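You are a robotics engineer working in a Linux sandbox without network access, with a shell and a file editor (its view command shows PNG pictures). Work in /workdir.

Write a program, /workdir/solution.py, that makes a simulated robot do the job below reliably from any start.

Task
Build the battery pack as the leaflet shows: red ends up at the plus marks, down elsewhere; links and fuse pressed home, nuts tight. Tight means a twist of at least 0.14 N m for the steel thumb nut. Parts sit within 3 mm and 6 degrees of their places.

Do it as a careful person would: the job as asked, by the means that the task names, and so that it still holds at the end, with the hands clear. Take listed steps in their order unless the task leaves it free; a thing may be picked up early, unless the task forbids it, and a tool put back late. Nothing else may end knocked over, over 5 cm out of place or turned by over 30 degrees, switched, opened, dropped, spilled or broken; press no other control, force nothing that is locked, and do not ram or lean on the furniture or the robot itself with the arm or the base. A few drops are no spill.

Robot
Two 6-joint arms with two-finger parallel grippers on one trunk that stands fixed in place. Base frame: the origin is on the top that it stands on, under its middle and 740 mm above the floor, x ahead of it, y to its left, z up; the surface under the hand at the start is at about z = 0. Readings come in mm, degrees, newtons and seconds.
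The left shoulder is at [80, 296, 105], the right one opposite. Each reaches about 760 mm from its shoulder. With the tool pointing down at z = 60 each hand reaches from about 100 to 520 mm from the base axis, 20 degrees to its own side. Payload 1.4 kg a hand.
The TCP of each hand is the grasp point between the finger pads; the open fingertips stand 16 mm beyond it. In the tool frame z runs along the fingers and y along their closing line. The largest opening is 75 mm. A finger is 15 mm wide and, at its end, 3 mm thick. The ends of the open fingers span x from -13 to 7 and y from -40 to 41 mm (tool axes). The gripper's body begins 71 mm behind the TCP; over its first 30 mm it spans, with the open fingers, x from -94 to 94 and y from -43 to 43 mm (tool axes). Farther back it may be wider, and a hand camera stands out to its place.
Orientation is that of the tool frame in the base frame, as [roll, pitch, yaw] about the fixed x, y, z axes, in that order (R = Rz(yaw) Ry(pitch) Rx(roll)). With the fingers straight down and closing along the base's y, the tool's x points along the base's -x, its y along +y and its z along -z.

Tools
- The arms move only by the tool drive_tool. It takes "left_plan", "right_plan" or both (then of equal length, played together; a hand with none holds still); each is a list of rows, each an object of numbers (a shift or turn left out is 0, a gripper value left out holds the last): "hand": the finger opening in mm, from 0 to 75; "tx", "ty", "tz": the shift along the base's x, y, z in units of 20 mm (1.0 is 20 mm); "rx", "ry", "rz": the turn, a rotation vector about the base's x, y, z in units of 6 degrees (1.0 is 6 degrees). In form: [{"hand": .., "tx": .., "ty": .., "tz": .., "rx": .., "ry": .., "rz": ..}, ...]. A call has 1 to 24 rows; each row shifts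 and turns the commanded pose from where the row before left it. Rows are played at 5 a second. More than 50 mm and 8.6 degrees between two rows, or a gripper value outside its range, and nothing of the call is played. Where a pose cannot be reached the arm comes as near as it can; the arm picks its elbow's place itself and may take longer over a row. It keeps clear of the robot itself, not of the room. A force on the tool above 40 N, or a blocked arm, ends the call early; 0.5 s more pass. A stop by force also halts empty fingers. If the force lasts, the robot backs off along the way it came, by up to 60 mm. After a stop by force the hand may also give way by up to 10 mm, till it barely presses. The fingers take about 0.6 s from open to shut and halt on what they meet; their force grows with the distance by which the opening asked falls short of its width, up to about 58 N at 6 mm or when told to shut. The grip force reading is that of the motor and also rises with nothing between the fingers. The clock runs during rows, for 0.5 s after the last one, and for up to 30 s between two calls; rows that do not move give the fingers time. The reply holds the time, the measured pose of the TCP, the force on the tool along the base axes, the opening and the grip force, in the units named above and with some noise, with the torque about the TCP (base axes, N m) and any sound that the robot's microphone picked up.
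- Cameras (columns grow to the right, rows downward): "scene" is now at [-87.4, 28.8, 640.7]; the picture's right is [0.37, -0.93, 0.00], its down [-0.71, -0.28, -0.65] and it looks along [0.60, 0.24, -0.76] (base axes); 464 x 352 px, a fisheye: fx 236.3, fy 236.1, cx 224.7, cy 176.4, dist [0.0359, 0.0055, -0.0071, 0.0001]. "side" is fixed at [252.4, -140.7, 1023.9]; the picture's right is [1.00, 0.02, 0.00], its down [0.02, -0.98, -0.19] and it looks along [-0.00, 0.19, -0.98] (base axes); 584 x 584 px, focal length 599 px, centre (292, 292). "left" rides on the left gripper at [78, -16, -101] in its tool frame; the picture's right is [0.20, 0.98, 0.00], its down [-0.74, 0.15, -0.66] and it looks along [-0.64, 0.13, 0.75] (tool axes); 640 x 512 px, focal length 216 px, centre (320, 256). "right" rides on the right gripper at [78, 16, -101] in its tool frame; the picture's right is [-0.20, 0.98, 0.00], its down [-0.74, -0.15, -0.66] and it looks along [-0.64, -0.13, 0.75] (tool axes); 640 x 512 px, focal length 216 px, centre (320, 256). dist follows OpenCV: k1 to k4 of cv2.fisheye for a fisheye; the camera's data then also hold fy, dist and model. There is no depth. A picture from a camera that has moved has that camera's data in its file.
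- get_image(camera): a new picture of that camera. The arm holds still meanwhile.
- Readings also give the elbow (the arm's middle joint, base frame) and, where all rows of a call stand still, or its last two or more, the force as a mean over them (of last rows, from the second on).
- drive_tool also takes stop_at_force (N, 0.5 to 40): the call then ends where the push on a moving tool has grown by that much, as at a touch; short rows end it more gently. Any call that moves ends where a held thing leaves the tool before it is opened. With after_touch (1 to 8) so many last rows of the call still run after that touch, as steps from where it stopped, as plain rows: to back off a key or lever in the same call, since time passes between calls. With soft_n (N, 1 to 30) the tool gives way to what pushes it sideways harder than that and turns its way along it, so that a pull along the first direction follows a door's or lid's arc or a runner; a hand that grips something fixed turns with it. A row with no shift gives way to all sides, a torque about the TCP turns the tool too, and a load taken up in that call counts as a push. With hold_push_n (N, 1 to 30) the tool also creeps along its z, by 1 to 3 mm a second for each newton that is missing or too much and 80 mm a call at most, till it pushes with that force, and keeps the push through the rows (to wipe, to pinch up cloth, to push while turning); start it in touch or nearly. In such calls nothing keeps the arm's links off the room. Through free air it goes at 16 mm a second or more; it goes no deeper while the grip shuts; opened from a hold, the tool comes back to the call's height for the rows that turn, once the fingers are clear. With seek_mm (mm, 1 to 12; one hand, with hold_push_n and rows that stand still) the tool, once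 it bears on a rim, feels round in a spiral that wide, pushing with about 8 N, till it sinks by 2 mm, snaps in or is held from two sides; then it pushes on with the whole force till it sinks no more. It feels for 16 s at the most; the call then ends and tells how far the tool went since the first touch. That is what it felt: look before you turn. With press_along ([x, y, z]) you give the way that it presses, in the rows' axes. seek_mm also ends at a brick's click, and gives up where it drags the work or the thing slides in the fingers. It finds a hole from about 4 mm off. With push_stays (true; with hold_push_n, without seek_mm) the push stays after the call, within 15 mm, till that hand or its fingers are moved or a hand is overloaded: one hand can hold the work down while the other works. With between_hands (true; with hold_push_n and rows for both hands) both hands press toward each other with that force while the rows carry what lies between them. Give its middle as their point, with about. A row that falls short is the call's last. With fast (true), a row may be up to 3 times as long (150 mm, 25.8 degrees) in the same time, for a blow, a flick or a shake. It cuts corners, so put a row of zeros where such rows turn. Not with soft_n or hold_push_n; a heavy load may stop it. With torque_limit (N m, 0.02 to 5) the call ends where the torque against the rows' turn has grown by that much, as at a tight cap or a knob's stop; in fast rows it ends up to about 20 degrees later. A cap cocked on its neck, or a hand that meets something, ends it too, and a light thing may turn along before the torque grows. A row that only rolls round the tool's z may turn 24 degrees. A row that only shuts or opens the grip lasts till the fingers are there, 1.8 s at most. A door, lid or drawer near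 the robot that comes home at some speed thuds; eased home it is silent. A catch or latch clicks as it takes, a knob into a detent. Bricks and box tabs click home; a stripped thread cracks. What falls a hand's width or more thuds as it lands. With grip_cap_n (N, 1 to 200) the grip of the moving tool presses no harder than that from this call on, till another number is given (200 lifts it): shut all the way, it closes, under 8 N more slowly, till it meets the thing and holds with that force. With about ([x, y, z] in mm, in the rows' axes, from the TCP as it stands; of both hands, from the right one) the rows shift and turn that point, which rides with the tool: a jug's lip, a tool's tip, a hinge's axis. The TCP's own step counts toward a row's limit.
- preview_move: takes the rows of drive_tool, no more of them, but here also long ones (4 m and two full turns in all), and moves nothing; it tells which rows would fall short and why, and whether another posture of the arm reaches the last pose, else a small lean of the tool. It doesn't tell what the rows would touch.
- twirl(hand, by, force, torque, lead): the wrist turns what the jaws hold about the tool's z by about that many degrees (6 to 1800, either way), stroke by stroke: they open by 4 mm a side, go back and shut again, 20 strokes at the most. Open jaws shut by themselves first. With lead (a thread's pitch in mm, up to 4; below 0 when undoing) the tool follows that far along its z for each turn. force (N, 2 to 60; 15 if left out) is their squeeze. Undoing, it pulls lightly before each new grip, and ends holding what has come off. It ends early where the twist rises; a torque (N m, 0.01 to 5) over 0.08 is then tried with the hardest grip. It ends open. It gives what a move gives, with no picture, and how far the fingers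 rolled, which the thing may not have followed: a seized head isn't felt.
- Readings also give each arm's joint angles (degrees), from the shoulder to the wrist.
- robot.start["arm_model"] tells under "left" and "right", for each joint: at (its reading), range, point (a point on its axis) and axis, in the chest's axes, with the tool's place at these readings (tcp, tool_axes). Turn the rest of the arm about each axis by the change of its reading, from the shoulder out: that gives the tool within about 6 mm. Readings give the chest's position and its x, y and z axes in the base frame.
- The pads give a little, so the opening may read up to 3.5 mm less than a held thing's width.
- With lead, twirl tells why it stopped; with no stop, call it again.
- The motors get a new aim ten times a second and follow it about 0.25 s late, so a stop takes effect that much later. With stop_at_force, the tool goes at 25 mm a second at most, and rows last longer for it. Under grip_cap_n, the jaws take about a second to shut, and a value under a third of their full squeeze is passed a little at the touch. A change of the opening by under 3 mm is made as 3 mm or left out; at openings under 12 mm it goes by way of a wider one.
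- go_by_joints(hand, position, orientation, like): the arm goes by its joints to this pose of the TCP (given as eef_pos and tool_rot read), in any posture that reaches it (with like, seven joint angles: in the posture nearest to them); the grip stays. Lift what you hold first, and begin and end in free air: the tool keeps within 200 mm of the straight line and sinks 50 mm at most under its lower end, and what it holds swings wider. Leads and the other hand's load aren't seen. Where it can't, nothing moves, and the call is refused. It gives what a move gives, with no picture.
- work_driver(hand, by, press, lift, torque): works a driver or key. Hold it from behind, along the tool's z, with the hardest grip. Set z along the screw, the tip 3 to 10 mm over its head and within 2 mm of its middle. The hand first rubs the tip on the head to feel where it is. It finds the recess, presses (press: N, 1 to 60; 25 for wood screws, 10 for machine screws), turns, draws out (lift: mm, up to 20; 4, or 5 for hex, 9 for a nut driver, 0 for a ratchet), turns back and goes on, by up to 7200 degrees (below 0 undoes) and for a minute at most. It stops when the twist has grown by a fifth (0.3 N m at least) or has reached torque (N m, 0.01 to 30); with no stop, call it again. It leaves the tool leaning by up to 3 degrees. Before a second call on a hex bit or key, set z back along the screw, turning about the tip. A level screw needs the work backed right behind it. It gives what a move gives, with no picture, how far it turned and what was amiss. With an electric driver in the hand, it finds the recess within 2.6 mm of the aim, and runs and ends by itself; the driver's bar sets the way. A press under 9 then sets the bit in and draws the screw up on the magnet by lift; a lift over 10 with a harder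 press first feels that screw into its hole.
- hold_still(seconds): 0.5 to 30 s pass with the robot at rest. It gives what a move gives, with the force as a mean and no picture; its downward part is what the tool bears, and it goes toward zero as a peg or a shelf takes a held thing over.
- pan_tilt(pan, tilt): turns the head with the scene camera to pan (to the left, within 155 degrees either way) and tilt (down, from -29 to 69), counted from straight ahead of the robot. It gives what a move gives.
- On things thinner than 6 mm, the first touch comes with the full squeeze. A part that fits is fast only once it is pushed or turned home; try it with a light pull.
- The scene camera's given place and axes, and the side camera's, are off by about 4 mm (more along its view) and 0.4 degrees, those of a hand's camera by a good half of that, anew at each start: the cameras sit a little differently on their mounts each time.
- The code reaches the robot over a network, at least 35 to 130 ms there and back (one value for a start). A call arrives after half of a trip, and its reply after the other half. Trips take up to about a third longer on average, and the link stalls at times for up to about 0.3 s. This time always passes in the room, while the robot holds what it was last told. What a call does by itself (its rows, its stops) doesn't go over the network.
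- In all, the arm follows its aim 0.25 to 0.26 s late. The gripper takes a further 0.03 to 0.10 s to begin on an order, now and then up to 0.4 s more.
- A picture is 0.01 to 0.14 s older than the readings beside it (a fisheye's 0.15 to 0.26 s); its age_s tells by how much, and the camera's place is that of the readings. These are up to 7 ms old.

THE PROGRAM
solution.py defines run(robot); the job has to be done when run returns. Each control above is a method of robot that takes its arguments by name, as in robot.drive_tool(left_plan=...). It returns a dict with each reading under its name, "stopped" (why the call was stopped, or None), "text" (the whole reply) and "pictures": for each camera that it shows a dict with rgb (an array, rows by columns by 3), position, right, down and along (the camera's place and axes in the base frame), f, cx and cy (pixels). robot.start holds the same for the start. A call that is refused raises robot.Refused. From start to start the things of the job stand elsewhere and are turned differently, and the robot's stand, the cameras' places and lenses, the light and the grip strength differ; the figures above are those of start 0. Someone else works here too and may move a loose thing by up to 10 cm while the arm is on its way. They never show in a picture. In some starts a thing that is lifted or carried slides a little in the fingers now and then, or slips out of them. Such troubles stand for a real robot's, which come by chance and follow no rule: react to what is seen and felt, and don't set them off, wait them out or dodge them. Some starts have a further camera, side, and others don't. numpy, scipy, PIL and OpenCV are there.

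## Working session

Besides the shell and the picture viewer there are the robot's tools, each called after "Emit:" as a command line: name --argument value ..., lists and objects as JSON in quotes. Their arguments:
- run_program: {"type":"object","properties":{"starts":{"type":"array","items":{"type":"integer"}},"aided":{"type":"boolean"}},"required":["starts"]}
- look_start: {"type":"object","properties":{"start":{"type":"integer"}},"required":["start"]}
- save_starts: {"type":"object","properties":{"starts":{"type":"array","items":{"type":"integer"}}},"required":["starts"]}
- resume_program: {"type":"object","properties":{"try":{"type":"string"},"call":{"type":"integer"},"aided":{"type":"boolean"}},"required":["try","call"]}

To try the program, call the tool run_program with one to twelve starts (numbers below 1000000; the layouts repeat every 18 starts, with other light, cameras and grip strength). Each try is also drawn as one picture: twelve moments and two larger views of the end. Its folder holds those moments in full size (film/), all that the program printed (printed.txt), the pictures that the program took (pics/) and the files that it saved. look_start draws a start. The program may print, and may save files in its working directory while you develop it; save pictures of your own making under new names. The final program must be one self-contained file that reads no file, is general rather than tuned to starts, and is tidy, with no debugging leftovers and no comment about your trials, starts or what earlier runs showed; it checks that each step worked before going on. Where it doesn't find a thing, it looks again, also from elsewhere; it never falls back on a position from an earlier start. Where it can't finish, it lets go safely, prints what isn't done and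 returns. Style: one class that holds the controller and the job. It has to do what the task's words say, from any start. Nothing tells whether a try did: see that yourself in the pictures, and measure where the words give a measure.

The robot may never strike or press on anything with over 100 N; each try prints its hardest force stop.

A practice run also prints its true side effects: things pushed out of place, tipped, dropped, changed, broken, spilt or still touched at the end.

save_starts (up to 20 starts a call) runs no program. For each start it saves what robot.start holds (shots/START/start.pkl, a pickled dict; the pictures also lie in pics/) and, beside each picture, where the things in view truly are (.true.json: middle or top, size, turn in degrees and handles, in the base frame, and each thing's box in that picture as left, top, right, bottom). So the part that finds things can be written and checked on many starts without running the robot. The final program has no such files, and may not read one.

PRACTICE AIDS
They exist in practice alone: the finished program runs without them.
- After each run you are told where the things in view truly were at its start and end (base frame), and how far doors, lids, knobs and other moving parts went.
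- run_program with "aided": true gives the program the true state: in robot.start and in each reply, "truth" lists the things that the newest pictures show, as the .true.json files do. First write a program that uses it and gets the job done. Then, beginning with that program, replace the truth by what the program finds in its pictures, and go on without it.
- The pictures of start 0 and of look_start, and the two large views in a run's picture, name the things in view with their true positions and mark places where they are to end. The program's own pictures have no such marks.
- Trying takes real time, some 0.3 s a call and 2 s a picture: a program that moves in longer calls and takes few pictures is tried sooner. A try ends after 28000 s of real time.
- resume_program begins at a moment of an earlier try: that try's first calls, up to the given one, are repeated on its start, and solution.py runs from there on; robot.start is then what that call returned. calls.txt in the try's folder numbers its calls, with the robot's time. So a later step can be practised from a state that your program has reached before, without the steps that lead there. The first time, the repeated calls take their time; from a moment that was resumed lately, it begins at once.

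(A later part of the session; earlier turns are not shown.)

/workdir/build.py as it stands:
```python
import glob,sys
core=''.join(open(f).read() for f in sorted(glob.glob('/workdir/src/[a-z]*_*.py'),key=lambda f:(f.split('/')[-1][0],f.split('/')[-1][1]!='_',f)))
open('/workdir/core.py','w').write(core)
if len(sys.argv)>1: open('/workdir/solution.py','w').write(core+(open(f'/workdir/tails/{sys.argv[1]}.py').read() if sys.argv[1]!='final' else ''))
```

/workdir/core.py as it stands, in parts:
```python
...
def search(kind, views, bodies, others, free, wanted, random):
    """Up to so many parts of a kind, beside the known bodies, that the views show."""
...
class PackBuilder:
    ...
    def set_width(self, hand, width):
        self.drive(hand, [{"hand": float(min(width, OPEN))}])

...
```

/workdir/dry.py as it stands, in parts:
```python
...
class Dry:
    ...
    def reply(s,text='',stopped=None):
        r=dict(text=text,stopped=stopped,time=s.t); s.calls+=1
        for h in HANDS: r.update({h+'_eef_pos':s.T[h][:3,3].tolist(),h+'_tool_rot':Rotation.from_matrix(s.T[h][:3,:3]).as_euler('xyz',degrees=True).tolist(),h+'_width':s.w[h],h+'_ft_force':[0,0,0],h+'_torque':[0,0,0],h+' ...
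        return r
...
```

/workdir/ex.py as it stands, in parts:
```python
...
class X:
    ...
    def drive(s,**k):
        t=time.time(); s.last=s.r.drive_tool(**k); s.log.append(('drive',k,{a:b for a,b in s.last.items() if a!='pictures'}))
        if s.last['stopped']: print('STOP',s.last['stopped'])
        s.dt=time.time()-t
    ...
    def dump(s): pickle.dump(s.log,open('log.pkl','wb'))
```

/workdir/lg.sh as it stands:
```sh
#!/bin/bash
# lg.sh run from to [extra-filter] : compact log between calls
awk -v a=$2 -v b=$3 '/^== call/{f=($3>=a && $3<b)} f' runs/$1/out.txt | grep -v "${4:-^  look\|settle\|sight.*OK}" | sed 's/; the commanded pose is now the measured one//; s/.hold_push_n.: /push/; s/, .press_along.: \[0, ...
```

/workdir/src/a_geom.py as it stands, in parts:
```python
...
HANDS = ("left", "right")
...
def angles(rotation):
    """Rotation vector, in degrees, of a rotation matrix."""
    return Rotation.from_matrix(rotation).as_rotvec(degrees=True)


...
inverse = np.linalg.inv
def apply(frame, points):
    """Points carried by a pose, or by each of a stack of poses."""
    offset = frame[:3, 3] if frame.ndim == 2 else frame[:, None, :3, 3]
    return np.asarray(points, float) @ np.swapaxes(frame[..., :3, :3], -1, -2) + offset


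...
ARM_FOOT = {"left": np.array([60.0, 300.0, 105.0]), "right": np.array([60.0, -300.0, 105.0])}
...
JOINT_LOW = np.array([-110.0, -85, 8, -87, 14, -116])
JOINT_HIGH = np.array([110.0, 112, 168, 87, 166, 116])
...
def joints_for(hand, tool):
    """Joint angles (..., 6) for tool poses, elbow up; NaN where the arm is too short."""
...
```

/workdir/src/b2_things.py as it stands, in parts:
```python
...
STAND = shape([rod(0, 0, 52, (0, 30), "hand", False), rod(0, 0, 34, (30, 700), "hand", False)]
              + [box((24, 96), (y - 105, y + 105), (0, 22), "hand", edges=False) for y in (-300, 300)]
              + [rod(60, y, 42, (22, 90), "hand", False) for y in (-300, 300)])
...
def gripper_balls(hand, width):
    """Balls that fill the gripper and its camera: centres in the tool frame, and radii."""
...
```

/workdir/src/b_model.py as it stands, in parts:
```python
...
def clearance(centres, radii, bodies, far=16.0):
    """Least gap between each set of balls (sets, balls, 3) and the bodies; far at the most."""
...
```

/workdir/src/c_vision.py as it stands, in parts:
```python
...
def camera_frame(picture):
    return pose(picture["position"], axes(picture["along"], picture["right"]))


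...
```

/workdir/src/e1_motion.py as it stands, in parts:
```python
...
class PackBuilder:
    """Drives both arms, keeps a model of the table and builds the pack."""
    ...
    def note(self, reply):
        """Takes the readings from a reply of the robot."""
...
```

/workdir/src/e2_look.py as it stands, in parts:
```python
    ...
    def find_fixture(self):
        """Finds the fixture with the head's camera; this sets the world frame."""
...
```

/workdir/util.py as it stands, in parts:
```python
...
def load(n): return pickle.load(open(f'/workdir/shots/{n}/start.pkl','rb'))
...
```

```bash
cd /workdir && W=190 ./lg.sh 020_start14 1899 1940 'xxx' | head -14;  W=260 ./lg.sh 020_start0 586 591 xxx; W=190 ./lg.sh 020_start0 2321 2345 xxx | head -14; python fi.py 020_start14 nut 2 600; python fi.py 020_start0 nut 2 500 | tail -1; grep -B2 -A22 Traceback runs/020_start14/out.txt | grep "File\|look\|plan" | cut -c1-120 | tail -12
```

```text
== call 1899 t=2280 link 1 cpu 179
 plan 0.1s ('left', 'pick', 'tilt', 0, '[-189.0 217.4 17.4]', 'cost 9.2', 'w48')
   [1901 ] left hand out of reach, approached as far as the arm can: row 10 (row 10: the arm would meet the robot's body; short by 7.0 mm and 1.0 degrees)
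  look 566 l sure 0.95/85 [-1.2 0.3 0.7 0.1 0.1 -0.2] tcp [-184.8 224.0 54.3]
   sight link OK e0.65/99 o0.78 moved [0.8 0.3 0] 0.1deg
   [1903 ] left hand out of reach, approached as far as the arm can: row 1 (row 1: the arm would meet the robot's body; short by 7.0 mm and 1.0 degrees)
   [1904 ] left hand out of reach, approached as far as the arm can: row 1 (row 1: the arm would meet the robot's body; short by 7.0 mm and 1.0 degrees)
   [1905 ] left hand out of reach, approached as far as the arm can: row 1 (row 1: the arm would meet the robot's body; short by 7.0 mm and 1.0 degrees)
   [1906 ] left hand out of reach, approached as far as the arm can: row 1 (row 1: the arm would meet the robot's body; short by 7.0 mm and 1.0 degrees)
   [1907 ] left hand out of reach, approached as far as the arm can: row 1 (row 1: the arm would meet the robot's body; short by 7.0 mm and 1.0 degrees)
   [1908 ] left hand out of reach, approached as far as the arm can: row 1 (row 1: the arm would meet the robot's body; short by 7.0 mm and 1.0 degrees)
   settle 6 [3.3 6.3 4.8] -> [3.1 4.8 3.9] 1.3deg
   [1909 ] left hand out of reach, approached as far as the arm can: row 1 (row 1: the arm would meet the robot's body; short by 8.0 mm and 0 degrees)
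   [1910 ] left hand out of reach, approached as far as the arm can: row 1 (row 1: the arm would meet the robot's body; short by 8.0 mm and 0 degrees)
== call 586 t=724 link 2 cpu 78
 plan 0.1s ('right', 'pick', 'tilt', 10, '[-216.3 -253.1 18.4]', 'cost 5.6', 'w48')
   [588 ] right hand out of reach, approached as far as the arm can: row 9 (row 9: the arm would meet the robot's body; short by 19.0 mm and 2.0 degrees)
   [589 ] right hand out of reach, approached as far as the arm can: row 1 (row 1: the arm would meet the robot's body; short by 10.0 mm and 1.0 degrees)
the right hand did not get through: None
== call 589 t=731 link 2 cpu 79
 plan 0.1s ('right', 'pick', 'tilt', 10, '[-216.3 -253.1 18.4]', 'cost 5.6', 'w48')
   [590 ] right hand out of reach, approached as far as the arm can: row 1 (row 1: the arm would meet the robot's body; short by 19.0 mm and 2.0 degrees)
   drive 590 {} 56.6 0.9s went [0 0.1 0.1] F [1.6 0.7 0.1] w56.9 g0
   [591 ] right hand out of reach, approached as far as the arm can: row 1 (row 1: the arm would meet the robot's body; short by 10.0 mm and 1.0 degrees)
the right hand did not get through: None
== call 2321 t=2148 nut 2 cpu 214
 plan 2.0s ('right', 'pick', 'tilt', 10, '[34.0 -207.3 30.7]', 'cost 9.4', 'w19')
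  look 775 r sure 0.76/183 [4.7 0.4 2.6 0 0.8 -0.2] tcp [28.4 -207.6 59.7]
   sight nut OK e0.00/86 o0.99 moved [0 0 0] 0.0deg
   settle 1 [-5.6 -0.3 -3.0] -> [0.8 0.1 -0.6] 0.3deg
   settle 1 [0.8 0.1 17.4] -> [-0.5 0.2 1.1] 0.3deg
  look 776 r sure 0.75/174 [0.1 -0.6 0.2 0 -0.1 0] tcp [33.6 -207.6 45.6]
   sight nut OK e0.00/88 o0.98 moved [0 -0.1 0] 0.0deg
   settle 6 [-0.3 -0.3 14.9] -> [-0.6 -0.3 -0.5] 0.3deg
  look 777 r sure 0.79/168 [0.5 0.4 0.2 0.1 0.1 -0.1] tcp [32.8 -207.5 30.0]
   sight nut OK e0.02/88 o0.99 moved [0.3 0.6 0] 0.0deg
   settle 1 [-1.4 -0.7 -0.8] -> [-0.1 -0.5 -0.2] 0.1deg
   drive 2337 {} 0 1.0s went [1.1 0.2 0.9] F [-2.0 -0.3 -0.4] w0.0 g45
   drive 2338 {} 28.0 1.0s went [0.4 0.5 0.6] F [-2.7 -1.4 -0.2] w28.1 g0
2720 nu t0: (0.2,71.9,125.8) (0.3,70.9,107.3) (0.5,71.6,107.2) (-0.2,72.0,106.7) (-0.6,71.9,103.7)~-0.1,-1.9,0° SEEK8[17.3s dz-2.2 F12] (-0.8,71.9,103.8)~-0.1,-1.3,0° (-0.2,71.9,104.1) (1.9,72.3,107.3) (0.4,71.5,106.8) (0.4,71.5,106.8) (0.4,71.5,106.8) (-0.9,71.9,104.0) SEEK8[17.1s dz-1.1 F14] (-0.8,72.1,104.0) (-0.4,72.1,103.9) (1.3,73.0,107.5) (0.4,72.4,107.1) (-0.1,71.5,107.0) (-0.9,71.8,103.9) SEEK8[17.1s dz-0.5 F8] (-0.9,72.1,103.8) (-0.3,71.8,104.5)
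2813 nu t0: *thud
2446 nu t0: (0.1,-71.1,124.3)e.54 (-0.1,-72.7,106.4)e.42 (0.0,-72.0,106.9)e.45 (-0.4,-71.3,105.0)e.48 SEEK8[17.2s dz-0.6 F4] (-0.5,-70.5,105.3)e.50 (0.1,-76.6,104.9)e.46 (1.4,-73.6,106.2)e.47 (-0.2,-71.7,107.2)e.47 (-0.4,-71.5,105.0)e.48 SEEK8[17.1s dz-1.2 F12] (-0.4,-70.7,105.2)e.48 (-0.1,-71.5,105.1)e.52 (1.4,-73.7,106.2)e.49 (-0.2,-71.6,107.6)e.48 (0.2,-71.5,104.9)e.51 SEEK8[17.0s dz-0.8 F12] (0.0,-70.5,105.3)e.48 (0.4,-71.9,105.2)e.50
  look 756 r sure 0.81/221 [5.0 2.3 -2.4 -0.1 0.2 0.0] tcp [-59.2 138.0 59.8]
  File "/workdir/devlog.py", line 21, in run
  File "solution.py", line 2223, in run
  File "/workdir/devjob.py", line 73, in job
  File "solution.py", line 2211, in assemble
  File "/workdir/devjob.py", line 10, in <lambda>
  File "/workdir/devjob.py", line 15, in advance
  File "solution.py", line 2202, in advance
  File "solution.py", line 2031, in pick
```

```bash
cd /workdir && python - <<'EOF'
import re
for run,lim in (('020_start14',640),('020_start5',2000),('020_start0',590)):
    print(run)
    for b in open(f'runs/{run}/out.txt').read().split('== call ')[1:]:
        L=b.split('\n'); c=int(L[0].split()[0])
        if c>lim and not (run.endswith('14') and (1820<c<1880 or 2580<c<2730)): continue
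        k=0
        for l in L[2:]:
            m=re.search(r'load e(\S+)/(\d+) o(\S+) slip \[(.*?)\] w(\S+)',l)
            if m:
                k+=1; s=[float(x) for x in m[4].split()]
                if max(abs(s[0]),abs(s[2]),abs(s[4])/2.5)>1.15: print('  ',c,L[0].split()[2],re.search(r"', '(\w+)'",L[1])[1],k,'e',m[1],m[2],'o',m[3],s[0],s[2],s[4],'w',m[5])
            m=re.search(r'sight (\w+) OK e(\S+) o(\S+) moved \[(.*?)\] (\S+)deg',l)
            if m and 'hand_over' in L[1] and (max(abs(float(x)) for x in m[4].split())>1.3): print('  ',c,'sight',m.groups())
EOF
```

```text
020_start14
   290 cell pick 1 e 0.49 74 o 0.46 -0.5 1.5 -0.7 w 17.1
   326 cell fit_in 7 e 0.86 14 o 0.28 2.1 8.2 -0.5 w 16.9
   447 sight ('cell', '0.56/60', '0.33', '1.1 -3.7 -3.6', '0.9')
   447 cell hand_over 2 e 0.72 75 o 0.67 -0.5 -1.9 -2.1 w 17.1
   472 cell fit_in 2 e 0.88 69 o 0.69 -0.2 -1.3 1.0 w 17.1
   472 cell fit_in 7 e 0.84 29 o 0.37 0.4 2.0 -1.3 w 17.1
   616 sight ('link', '0.84/51', '0.95', '2.2 1.3 1.4', '2.2')
   639 link fit_in 1 e 0.61 43 o 0.90 0.3 3.9 -7.5 w 11.8
   639 link fit_in 2 e 0.81 43 o 0.91 0.6 -1.5 0.7 w 11.8
   639 link fit_in 8 e 0.74 19 o 0.88 -0.3 -1.9 0.1 w 11.8
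   639 link fit_in 14 e 0.54 24 o 0.86 -0.2 -1.3 -0.2 w 11.8
   2667 board pick 1 e 0.74 175 o 0.71 -1.5 0.6 0.8 w 25.1
   2720 nut fit_in 5 e 0.86 38 o 0.46 -0.1 -1.9 0.1 w 18.1
   2720 nut fit_in 6 e 0.82 39 o 0.42 -0.1 -1.3 0.4 w 18.1
020_start5
   273 cell pick 1 e 0.59 73 o 0.59 -1.8 1.8 -2.4 w 17.3
   273 cell pick 2 e 0.83 66 o 0.61 -1.1 -1.5 2.3 w 17.3
   304 cell fit_in 3 e 0.89 14 o 0.34 2.0 11.0 -4.9 w 17.1
   321 cell pick 1 e 0.64 63 o 0.42 -1.5 1.6 1.0 w 17.3
   341 sight ('cell', '0.78/92', '0.50', '0.0 -2.6 2.4', '1.5')
   585 link pick 2 e 0.78 90 o 0.60 0.1 0.0 7.1 w 47.0
   607 sight ('link', '0.78/63', '0.93', '1.1 -2.5 -0.5', '1.3')
   607 sight ('link', '0.71/57', '0.79', '0.2 -2.0 -1.0', '0.8')
   607 link hand_over 2 e 0.90 39 o 0.69 1.0 -0.5 -3.3 w 12.6
   873 nut pick 1 e 0.50 40 o 0.35 -1.3 -0.3 -0.0 w 18.2
   947 nut pick 1 e 0.94 27 o 0.69 -1.2 0.3 -0.1 w 19.0
   1014 fuse pick 1 e 0.49 30 o 0.38 -3.5 1.7 -0.2 w 14.7
   1028 fuse hand_over 2 e 0.89 27 o 0.70 -1.7 0.9 0.4 w 4.2
020_start0
   205 cell pick 2 e 0.62 83 o 0.56 -0.2 0.6 3.4 w 17.2
   220 sight ('cell', '0.47/81', '0.44', '1.0 1.3 -3.0', '2.7')
   220 sight ('cell', '0.63/68', '0.52', '-1.0 0.9 -2.3', '1.9')
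   243 cell fit_in 1 e 0.60 63 o 0.78 -0.7 -1.8 1.5 w 17.2
   243 cell fit_in 2 e 0.81 66 o 0.76 -0.6 -1.5 1.8 w 17.2
   280 sight ('cell', '0.62/40', '0.29', '-0.2 -4.5 -0.4', '2.0')
   280 cell hand_over 2 e 0.48 80 o 0.65 1.2 -0.4 -8.4 w 17.2
   299 cell fit_in 1 e 0.69 82 o 0.77 -1.0 -2.1 2.2 w 17.2
   299 cell fit_in 2 e 0.83 75 o 0.77 -0.9 -1.7 2.8 w 17.2
   352 cell fit_in 4 e 0.69 17 o 0.35 1.4 8.5 -2.7 w 17.2
   443 holder pick 1 e 0.93 363 o 0.69 -1.4 -0.8 -0.2 w 58.9
```

```bash
cd /workdir && ls shots/0 shots/0/pics | head -20; python - <<'EOF'
import json,glob
f=glob.glob('/workdir/shots/0/**/*right*.true.json',recursive=True)[0]; print(json.dumps(json.load(open(f)))[:700])
EOF
ls runs/010_start0; du -sh runs; df -h /workdir | tail -1
```

```text
shots/0:
pics
start.pkl

shots/0/pics:
000_left.json
000_left.png
000_left.true.json
000_right.json
000_right.png
000_right.true.json
000_scene.json
000_scene.png
000_scene.true.json
000_side.json
000_side.png
000_side.true.json
{"time_s": 0.0, "things": [{"name": "light blue lithium cell", "centre": [248.0, 354.0, 9.0], "size": [18.0, 18.0, 65.0], "yaw": 0.0, "tilt": 90, "foot_top_z": [-2.0, 20.0]}, {"name": "light blue lithium cell", "centre": [297.0, 353.0, 9.0], "size": [18.0, 18.0, 65.0], "yaw": 0.0, "tilt": 90, "foot_top_z": [-2.0, 20.0]}, {"name": "light blue lithium cell", "centre": [205.0, 243.0, 33.0], "size": [18.0, 18.0, 65.0], "yaw": 61.0, "tilt": 0, "foot_top_z": [0.0, 65.0]}, {"name": "light blue lithium cell", "centre": [243.0, 194.0, 43.0], "size": [18.0, 18.0, 65.0], "yaw": -179.0, "tilt": 0, "foot_top_z": [10.0, 75.0]}, {"name": "light blue lithium cell", "centre": [452.0, 193.0, 43.0], "size": [1
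calls.txt
film.png
out.txt
printed.txt
solution.py
survey.pkl
736M	runs
/dev/vda        252G  2.3G   79G   3% /
```

```bash
cd /workdir && cat > tails/pushx.py <<'EOF'

import sys; sys.path.insert(0,'/workdir')
from devlog import *
@logged
def run(robot):
    b=PackBuilder(robot); h='right'; a=b.arms[h]; b.find_fixture()
    # self-collision map
    rng=np.random.default_rng(0); out=[]
    for hand in HANDS:
        n=40000; T=np.tile(np.eye(4),(n,1,1)); T[:,:3,:3]=Rotation.from_quat(rng.normal(size=(n,4))).as_matrix(); T[:,:3,3]=rng.uniform((-80,-260,12),(260,260,130),(n,3))+ARM_FOOT[hand]*(1,1,0)
        T=T[T[:,2,2]<-.55]; q=joints_for(hand,T); ok=np.nan_to_num(np.minimum(q-JOINT_LOW,JOINT_HIGH-q).min(-1),nan=-9)>2; T,q=T[ok],q[ok]
        c,r=gripper_balls(hand,40); g=clearance(apply(T,c),r,[(STAND,np.eye(4))],90.); k=np.flatnonzero((g>-5)&(g<70))[:450]
        for t,qq in zip(T[k],q[k]):
            A=b.arms[hand].read; s=np.r_[(t[:3,3]-A[:3,3])/20,angles(t[:3,:3]@A[:3,:3].T)/6]; w=float(rng.choice([22,57]))
            r=robot._r.preview_move(**{hand+'_plan':[dict(zip(("tx","ty","tz","rx","ry","rz"),s.tolist()),hand=w)]}); out.append((hand,t,qq,w,r['text']))
    pickle.dump(out,open('prev.pkl','wb'))
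    def show(s): print(s,a.read[:3,3],b.reply[h+'_ft_force'],'%.1f'%b.reply['time'])
    def still(): b.note(robot.hold_still(seconds=0.5)); show('  still')
    b.set_width(h,0); b.drive(h,[{'tz':-1.}]*4+[{'tz':-.6}]); show('down')
    for f,n in ((8,12),(21,8),(30,8),(30,8),(1,4)):
        b.drive(h,[{}]*n,hold_push_n=f,press_along=[0,0,-1]); show('push %d'%f); p=robot.get_image(camera=h)['pictures'][h]; print('  pic',(camera_frame(p)@inverse(a.given_mount))[:3,3]); still()
    b.drive(h,[{'tz':.5}]); show('up10')
    b.drive(h,[{}]*10,hold_push_n=30,press_along=[0,0,-1]); show('push30'); b.drive(h,[{'tz':.5}]); show('up10'); b.drive(h,[{'tz':.5}]); show('up10')
    b.drive(h,[{}]*10,hold_push_n=30,press_along=[0,0,-1]); show('push30'); b.drive(h,[{}]*3,soft_n=1); show('soft'); b.drive(h,[{'tz':.5}]); show('up10')
EOF
python build.py pushx
```

```text
(no output)
```

Emit:
run_program --starts '[0]'

```text
start 0: the program ran to its end; ended at 76 s after 926 calls; force stops 0; side effects: none; picture: runs/022_start0/film.png
truly, at the start (base frame, mm): light blue lithium cell middle [248.0, 354.0, 9.0], turned 0.0 degrees; light blue lithium cell middle [297.0, 353.0, 9.0], turned 0.0 degrees; light blue lithium cell middle [205.0, 243.0, 33.0], turned 61.0 degrees; light blue lithium cell middle [243.0, 194.0, 43.0], turned -179.0 degrees; light blue lithium cell middle [452.0, 193.0, 43.0], turned 124.0 degrees; light blue lithium cell middle [402.0, 182.0, 43.0], turned 166.0 degrees; light blue lithium cell middle [469.0, 86.0, 33.0], turned 169.0 degrees; light blue lithium cell middle [404.0, 223.0, 43.0], turned -90.0 degrees; white cell holder middle [253.0, 40.0, 22.0], turned -90.0 degrees; black spacer middle [472.0, -139.0, 7.0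], turned 28.0 degrees; black spacer middle [454.0, -166.0, 17.0], turned -126.0 degrees; protection board middle [426.0, -39.0, 23.0], turned 93.0 degrees; orange link middle [320.0, -187.0, 17.0], turned 177.0 degrees; orange link middle [365.0, -279.0, 7.0], turned 170.0 degrees; orange link middle [78.0, -96.0, 7.0], turned -86.0 degrees; orange link middle [126.0, -213.0, 7.0], turned 177.0 degrees
truly, at the end (base frame, mm): light blue lithium cell middle [248.0, 354.0, 9.0], turned 0.0 degrees; light blue lithium cell middle [297.0, 353.0, 9.0], turned 0.0 degrees; light blue lithium cell middle [205.0, 243.0, 33.0], turned 61.0 degrees; light blue lithium cell middle [243.0, 194.0, 43.0], turned -179.0 degrees; light blue lithium cell middle [452.0, 193.0, 43.0], turned 124.0 degrees; light blue lithium cell middle [402.0, 182.0, 43.0], turned 166.0 degrees; light blue lithium cell middle [469.0, 86.0, 33.0], turned 169.0 degrees; light blue lithium cell middle [404.0, 223.0, 43.0], turned -90.0 degrees; white cell holder middle [253.0, 40.0, 22.0], turned -90.0 degrees; black spacer middle [472.0, -139.0, 7.0], turned 28.0 degrees; black spacer middle [454.0, -166.0, 17.0], turned -126.0 degrees; protection board middle [426.0, -39.0, 23.0], turned 93.0 degrees; orange link middle [320.0, -187.0, 17.0], turned 177.0 degrees; orange link middle [365.0, -279.0, 7.0], turned 170.0 degrees; orange link middle [78.0, -96.0, 7.0], turned -86.0 degrees; orange link middle [126.0, -213.0, 7.0], turned 177.0 degrees
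calls 26 pics 6 sim 76 cpu 3 wait 24
```

```bash
cd /workdir && cut -c1-150 runs/022_start0/out.txt; python - <<'EOF'
import pickle,re,collections
o=pickle.load(open('/workdir/runs/022_start0/prev.pkl','rb'))
for k,v in collections.Counter(re.sub(r'[-\d.]+','#',x[4])[:230] for x in o).most_common(8): print(v,k)
EOF
```

```text
down [ 398.  -297.9   40.6] [1.4, -0.2, 1.5] 50.3
push 8 [ 397.8 -298.2   14.8] [2.9, 0.1, 8.4] 53.3
  pic [ 397.77 -297.8    15.13]
  still [ 397.8 -298.2   14.8] [2.8, 0.1, 8.5] 54.5
push 21 [ 397.2 -297.9   13.3] [2.2, 0.1, 22.3] 56.7
  pic [ 397.19 -297.9    13.44]
  still [ 397.2 -297.9   13.3] [2.0, 0.4, 22.4] 57.8
push 30 [ 394.6 -297.9    9.5] [4.2, 0.5, 29.7] 60.0
  pic [ 394.35 -297.92    9.7 ]
  still [ 394.6 -297.9    9.5] [3.9, -0.2, 29.7] 61.1
push 30 [ 394.3 -298.     8.7] [4.1, 0.6, 30.6] 63.3
  pic [ 394.32 -297.81    8.93]
  still [ 394.3 -298.     8.7] [3.5, 0.1, 30.8] 64.4
push 1 [ 397.7 -297.8   15.1] [-2.6, 1.0, 3.7] 65.7
  pic [ 397.71 -297.62   15.34]
  still [ 397.7 -297.8   15.1] [-3.8, 0.0, 4.1] 66.8
up10 [ 397.4 -297.9   20.9] [0.2, 0.0, -1.9] 67.6
push30 [ 394.6 -298.    10.6] [4.8, 0.6, 29.4] 70.2
up10 [ 397.1 -298.    14. ] [4.2, 0.1, 16.7] 70.9
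up10 [ 397.3 -298.    18.1] [-4.5, 0.1, 0.0] 71.7
push30 [ 394.2 -298.     9.9] [3.3, -0.3, 28.2] 74.2
soft [ 397.5 -298.    14.9] [-0.1, -0.2, 6.2] 75.4
up10 [ 398.4 -297.2   20.9] [0.0, 0.1, -2.4] 76.2
512 every row is in reach
100 left hand would fall short: row # (row #: the arm would meet the robot's body; short by # mm and # degrees; no clear posture reaches the last pose from here; it does with the tool turned by [#, #, #] degrees about the base axes)
95 right hand would fall short: row # (row #: the arm would meet the robot's body; short by # mm and # degrees; no clear posture reaches the last pose from here; it does with the tool turned by [#, #, #] degrees about the base axes)
56 left hand would fall short: row # (row #: the arm would meet the robot's body; short by # mm and # degrees; no clear posture reaches the last pose from here)
48 right hand would fall short: row # (row #: the arm would meet the robot's body; short by # mm and # degrees; no clear posture reaches the last pose from here)
25 left hand would fall short: row # (row #: the arm would meet the robot's body; short by # mm and # degrees; another posture of the arm reaches the last pose)
21 right hand would fall short: row # (row #: the arm would meet the robot's body; short by # mm and # degrees; another posture of the arm reaches the last pose)
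17 left hand would fall short: row # (row #: joint # at its end (# is at the shoulder); short by # mm and # degrees; another posture of the arm reaches the last pose)
```

```bash
cd /workdir && ls && wc -l src/*.py
```

```text
G.pkl
__pycache__
both.sh
build.py
core.py
dev.py
devjob.py
devlog.py
dry.py
ed.py
ex.py
fi.py
kin.py
lg.sh
lk.py
mix.json
old
pics
reg.pkl
resume.txt
runs
shots
sm.py
solution.py
src
start0
t10.py
t11.py
t12.py
t13.py
t14.py
t15.py
t16.py
t17.py
t18.py
t19.py
t20.py
t21.py
t22.py
t23.py
t24.py
t25.py
t26.py
t27.py
t8.py
t9.py
tails
util.py
v
   261 src/a_geom.py
   117 src/b2_things.py
   147 src/b_model.py
   374 src/c2_find.py
   338 src/c_vision.py
   134 src/d_grips.py
   217 src/e1_motion.py
   160 src/e2_look.py
   171 src/e3_plan.py
   283 src/e4_handle.py
    55 src/e5_job.py
  2257 total
```

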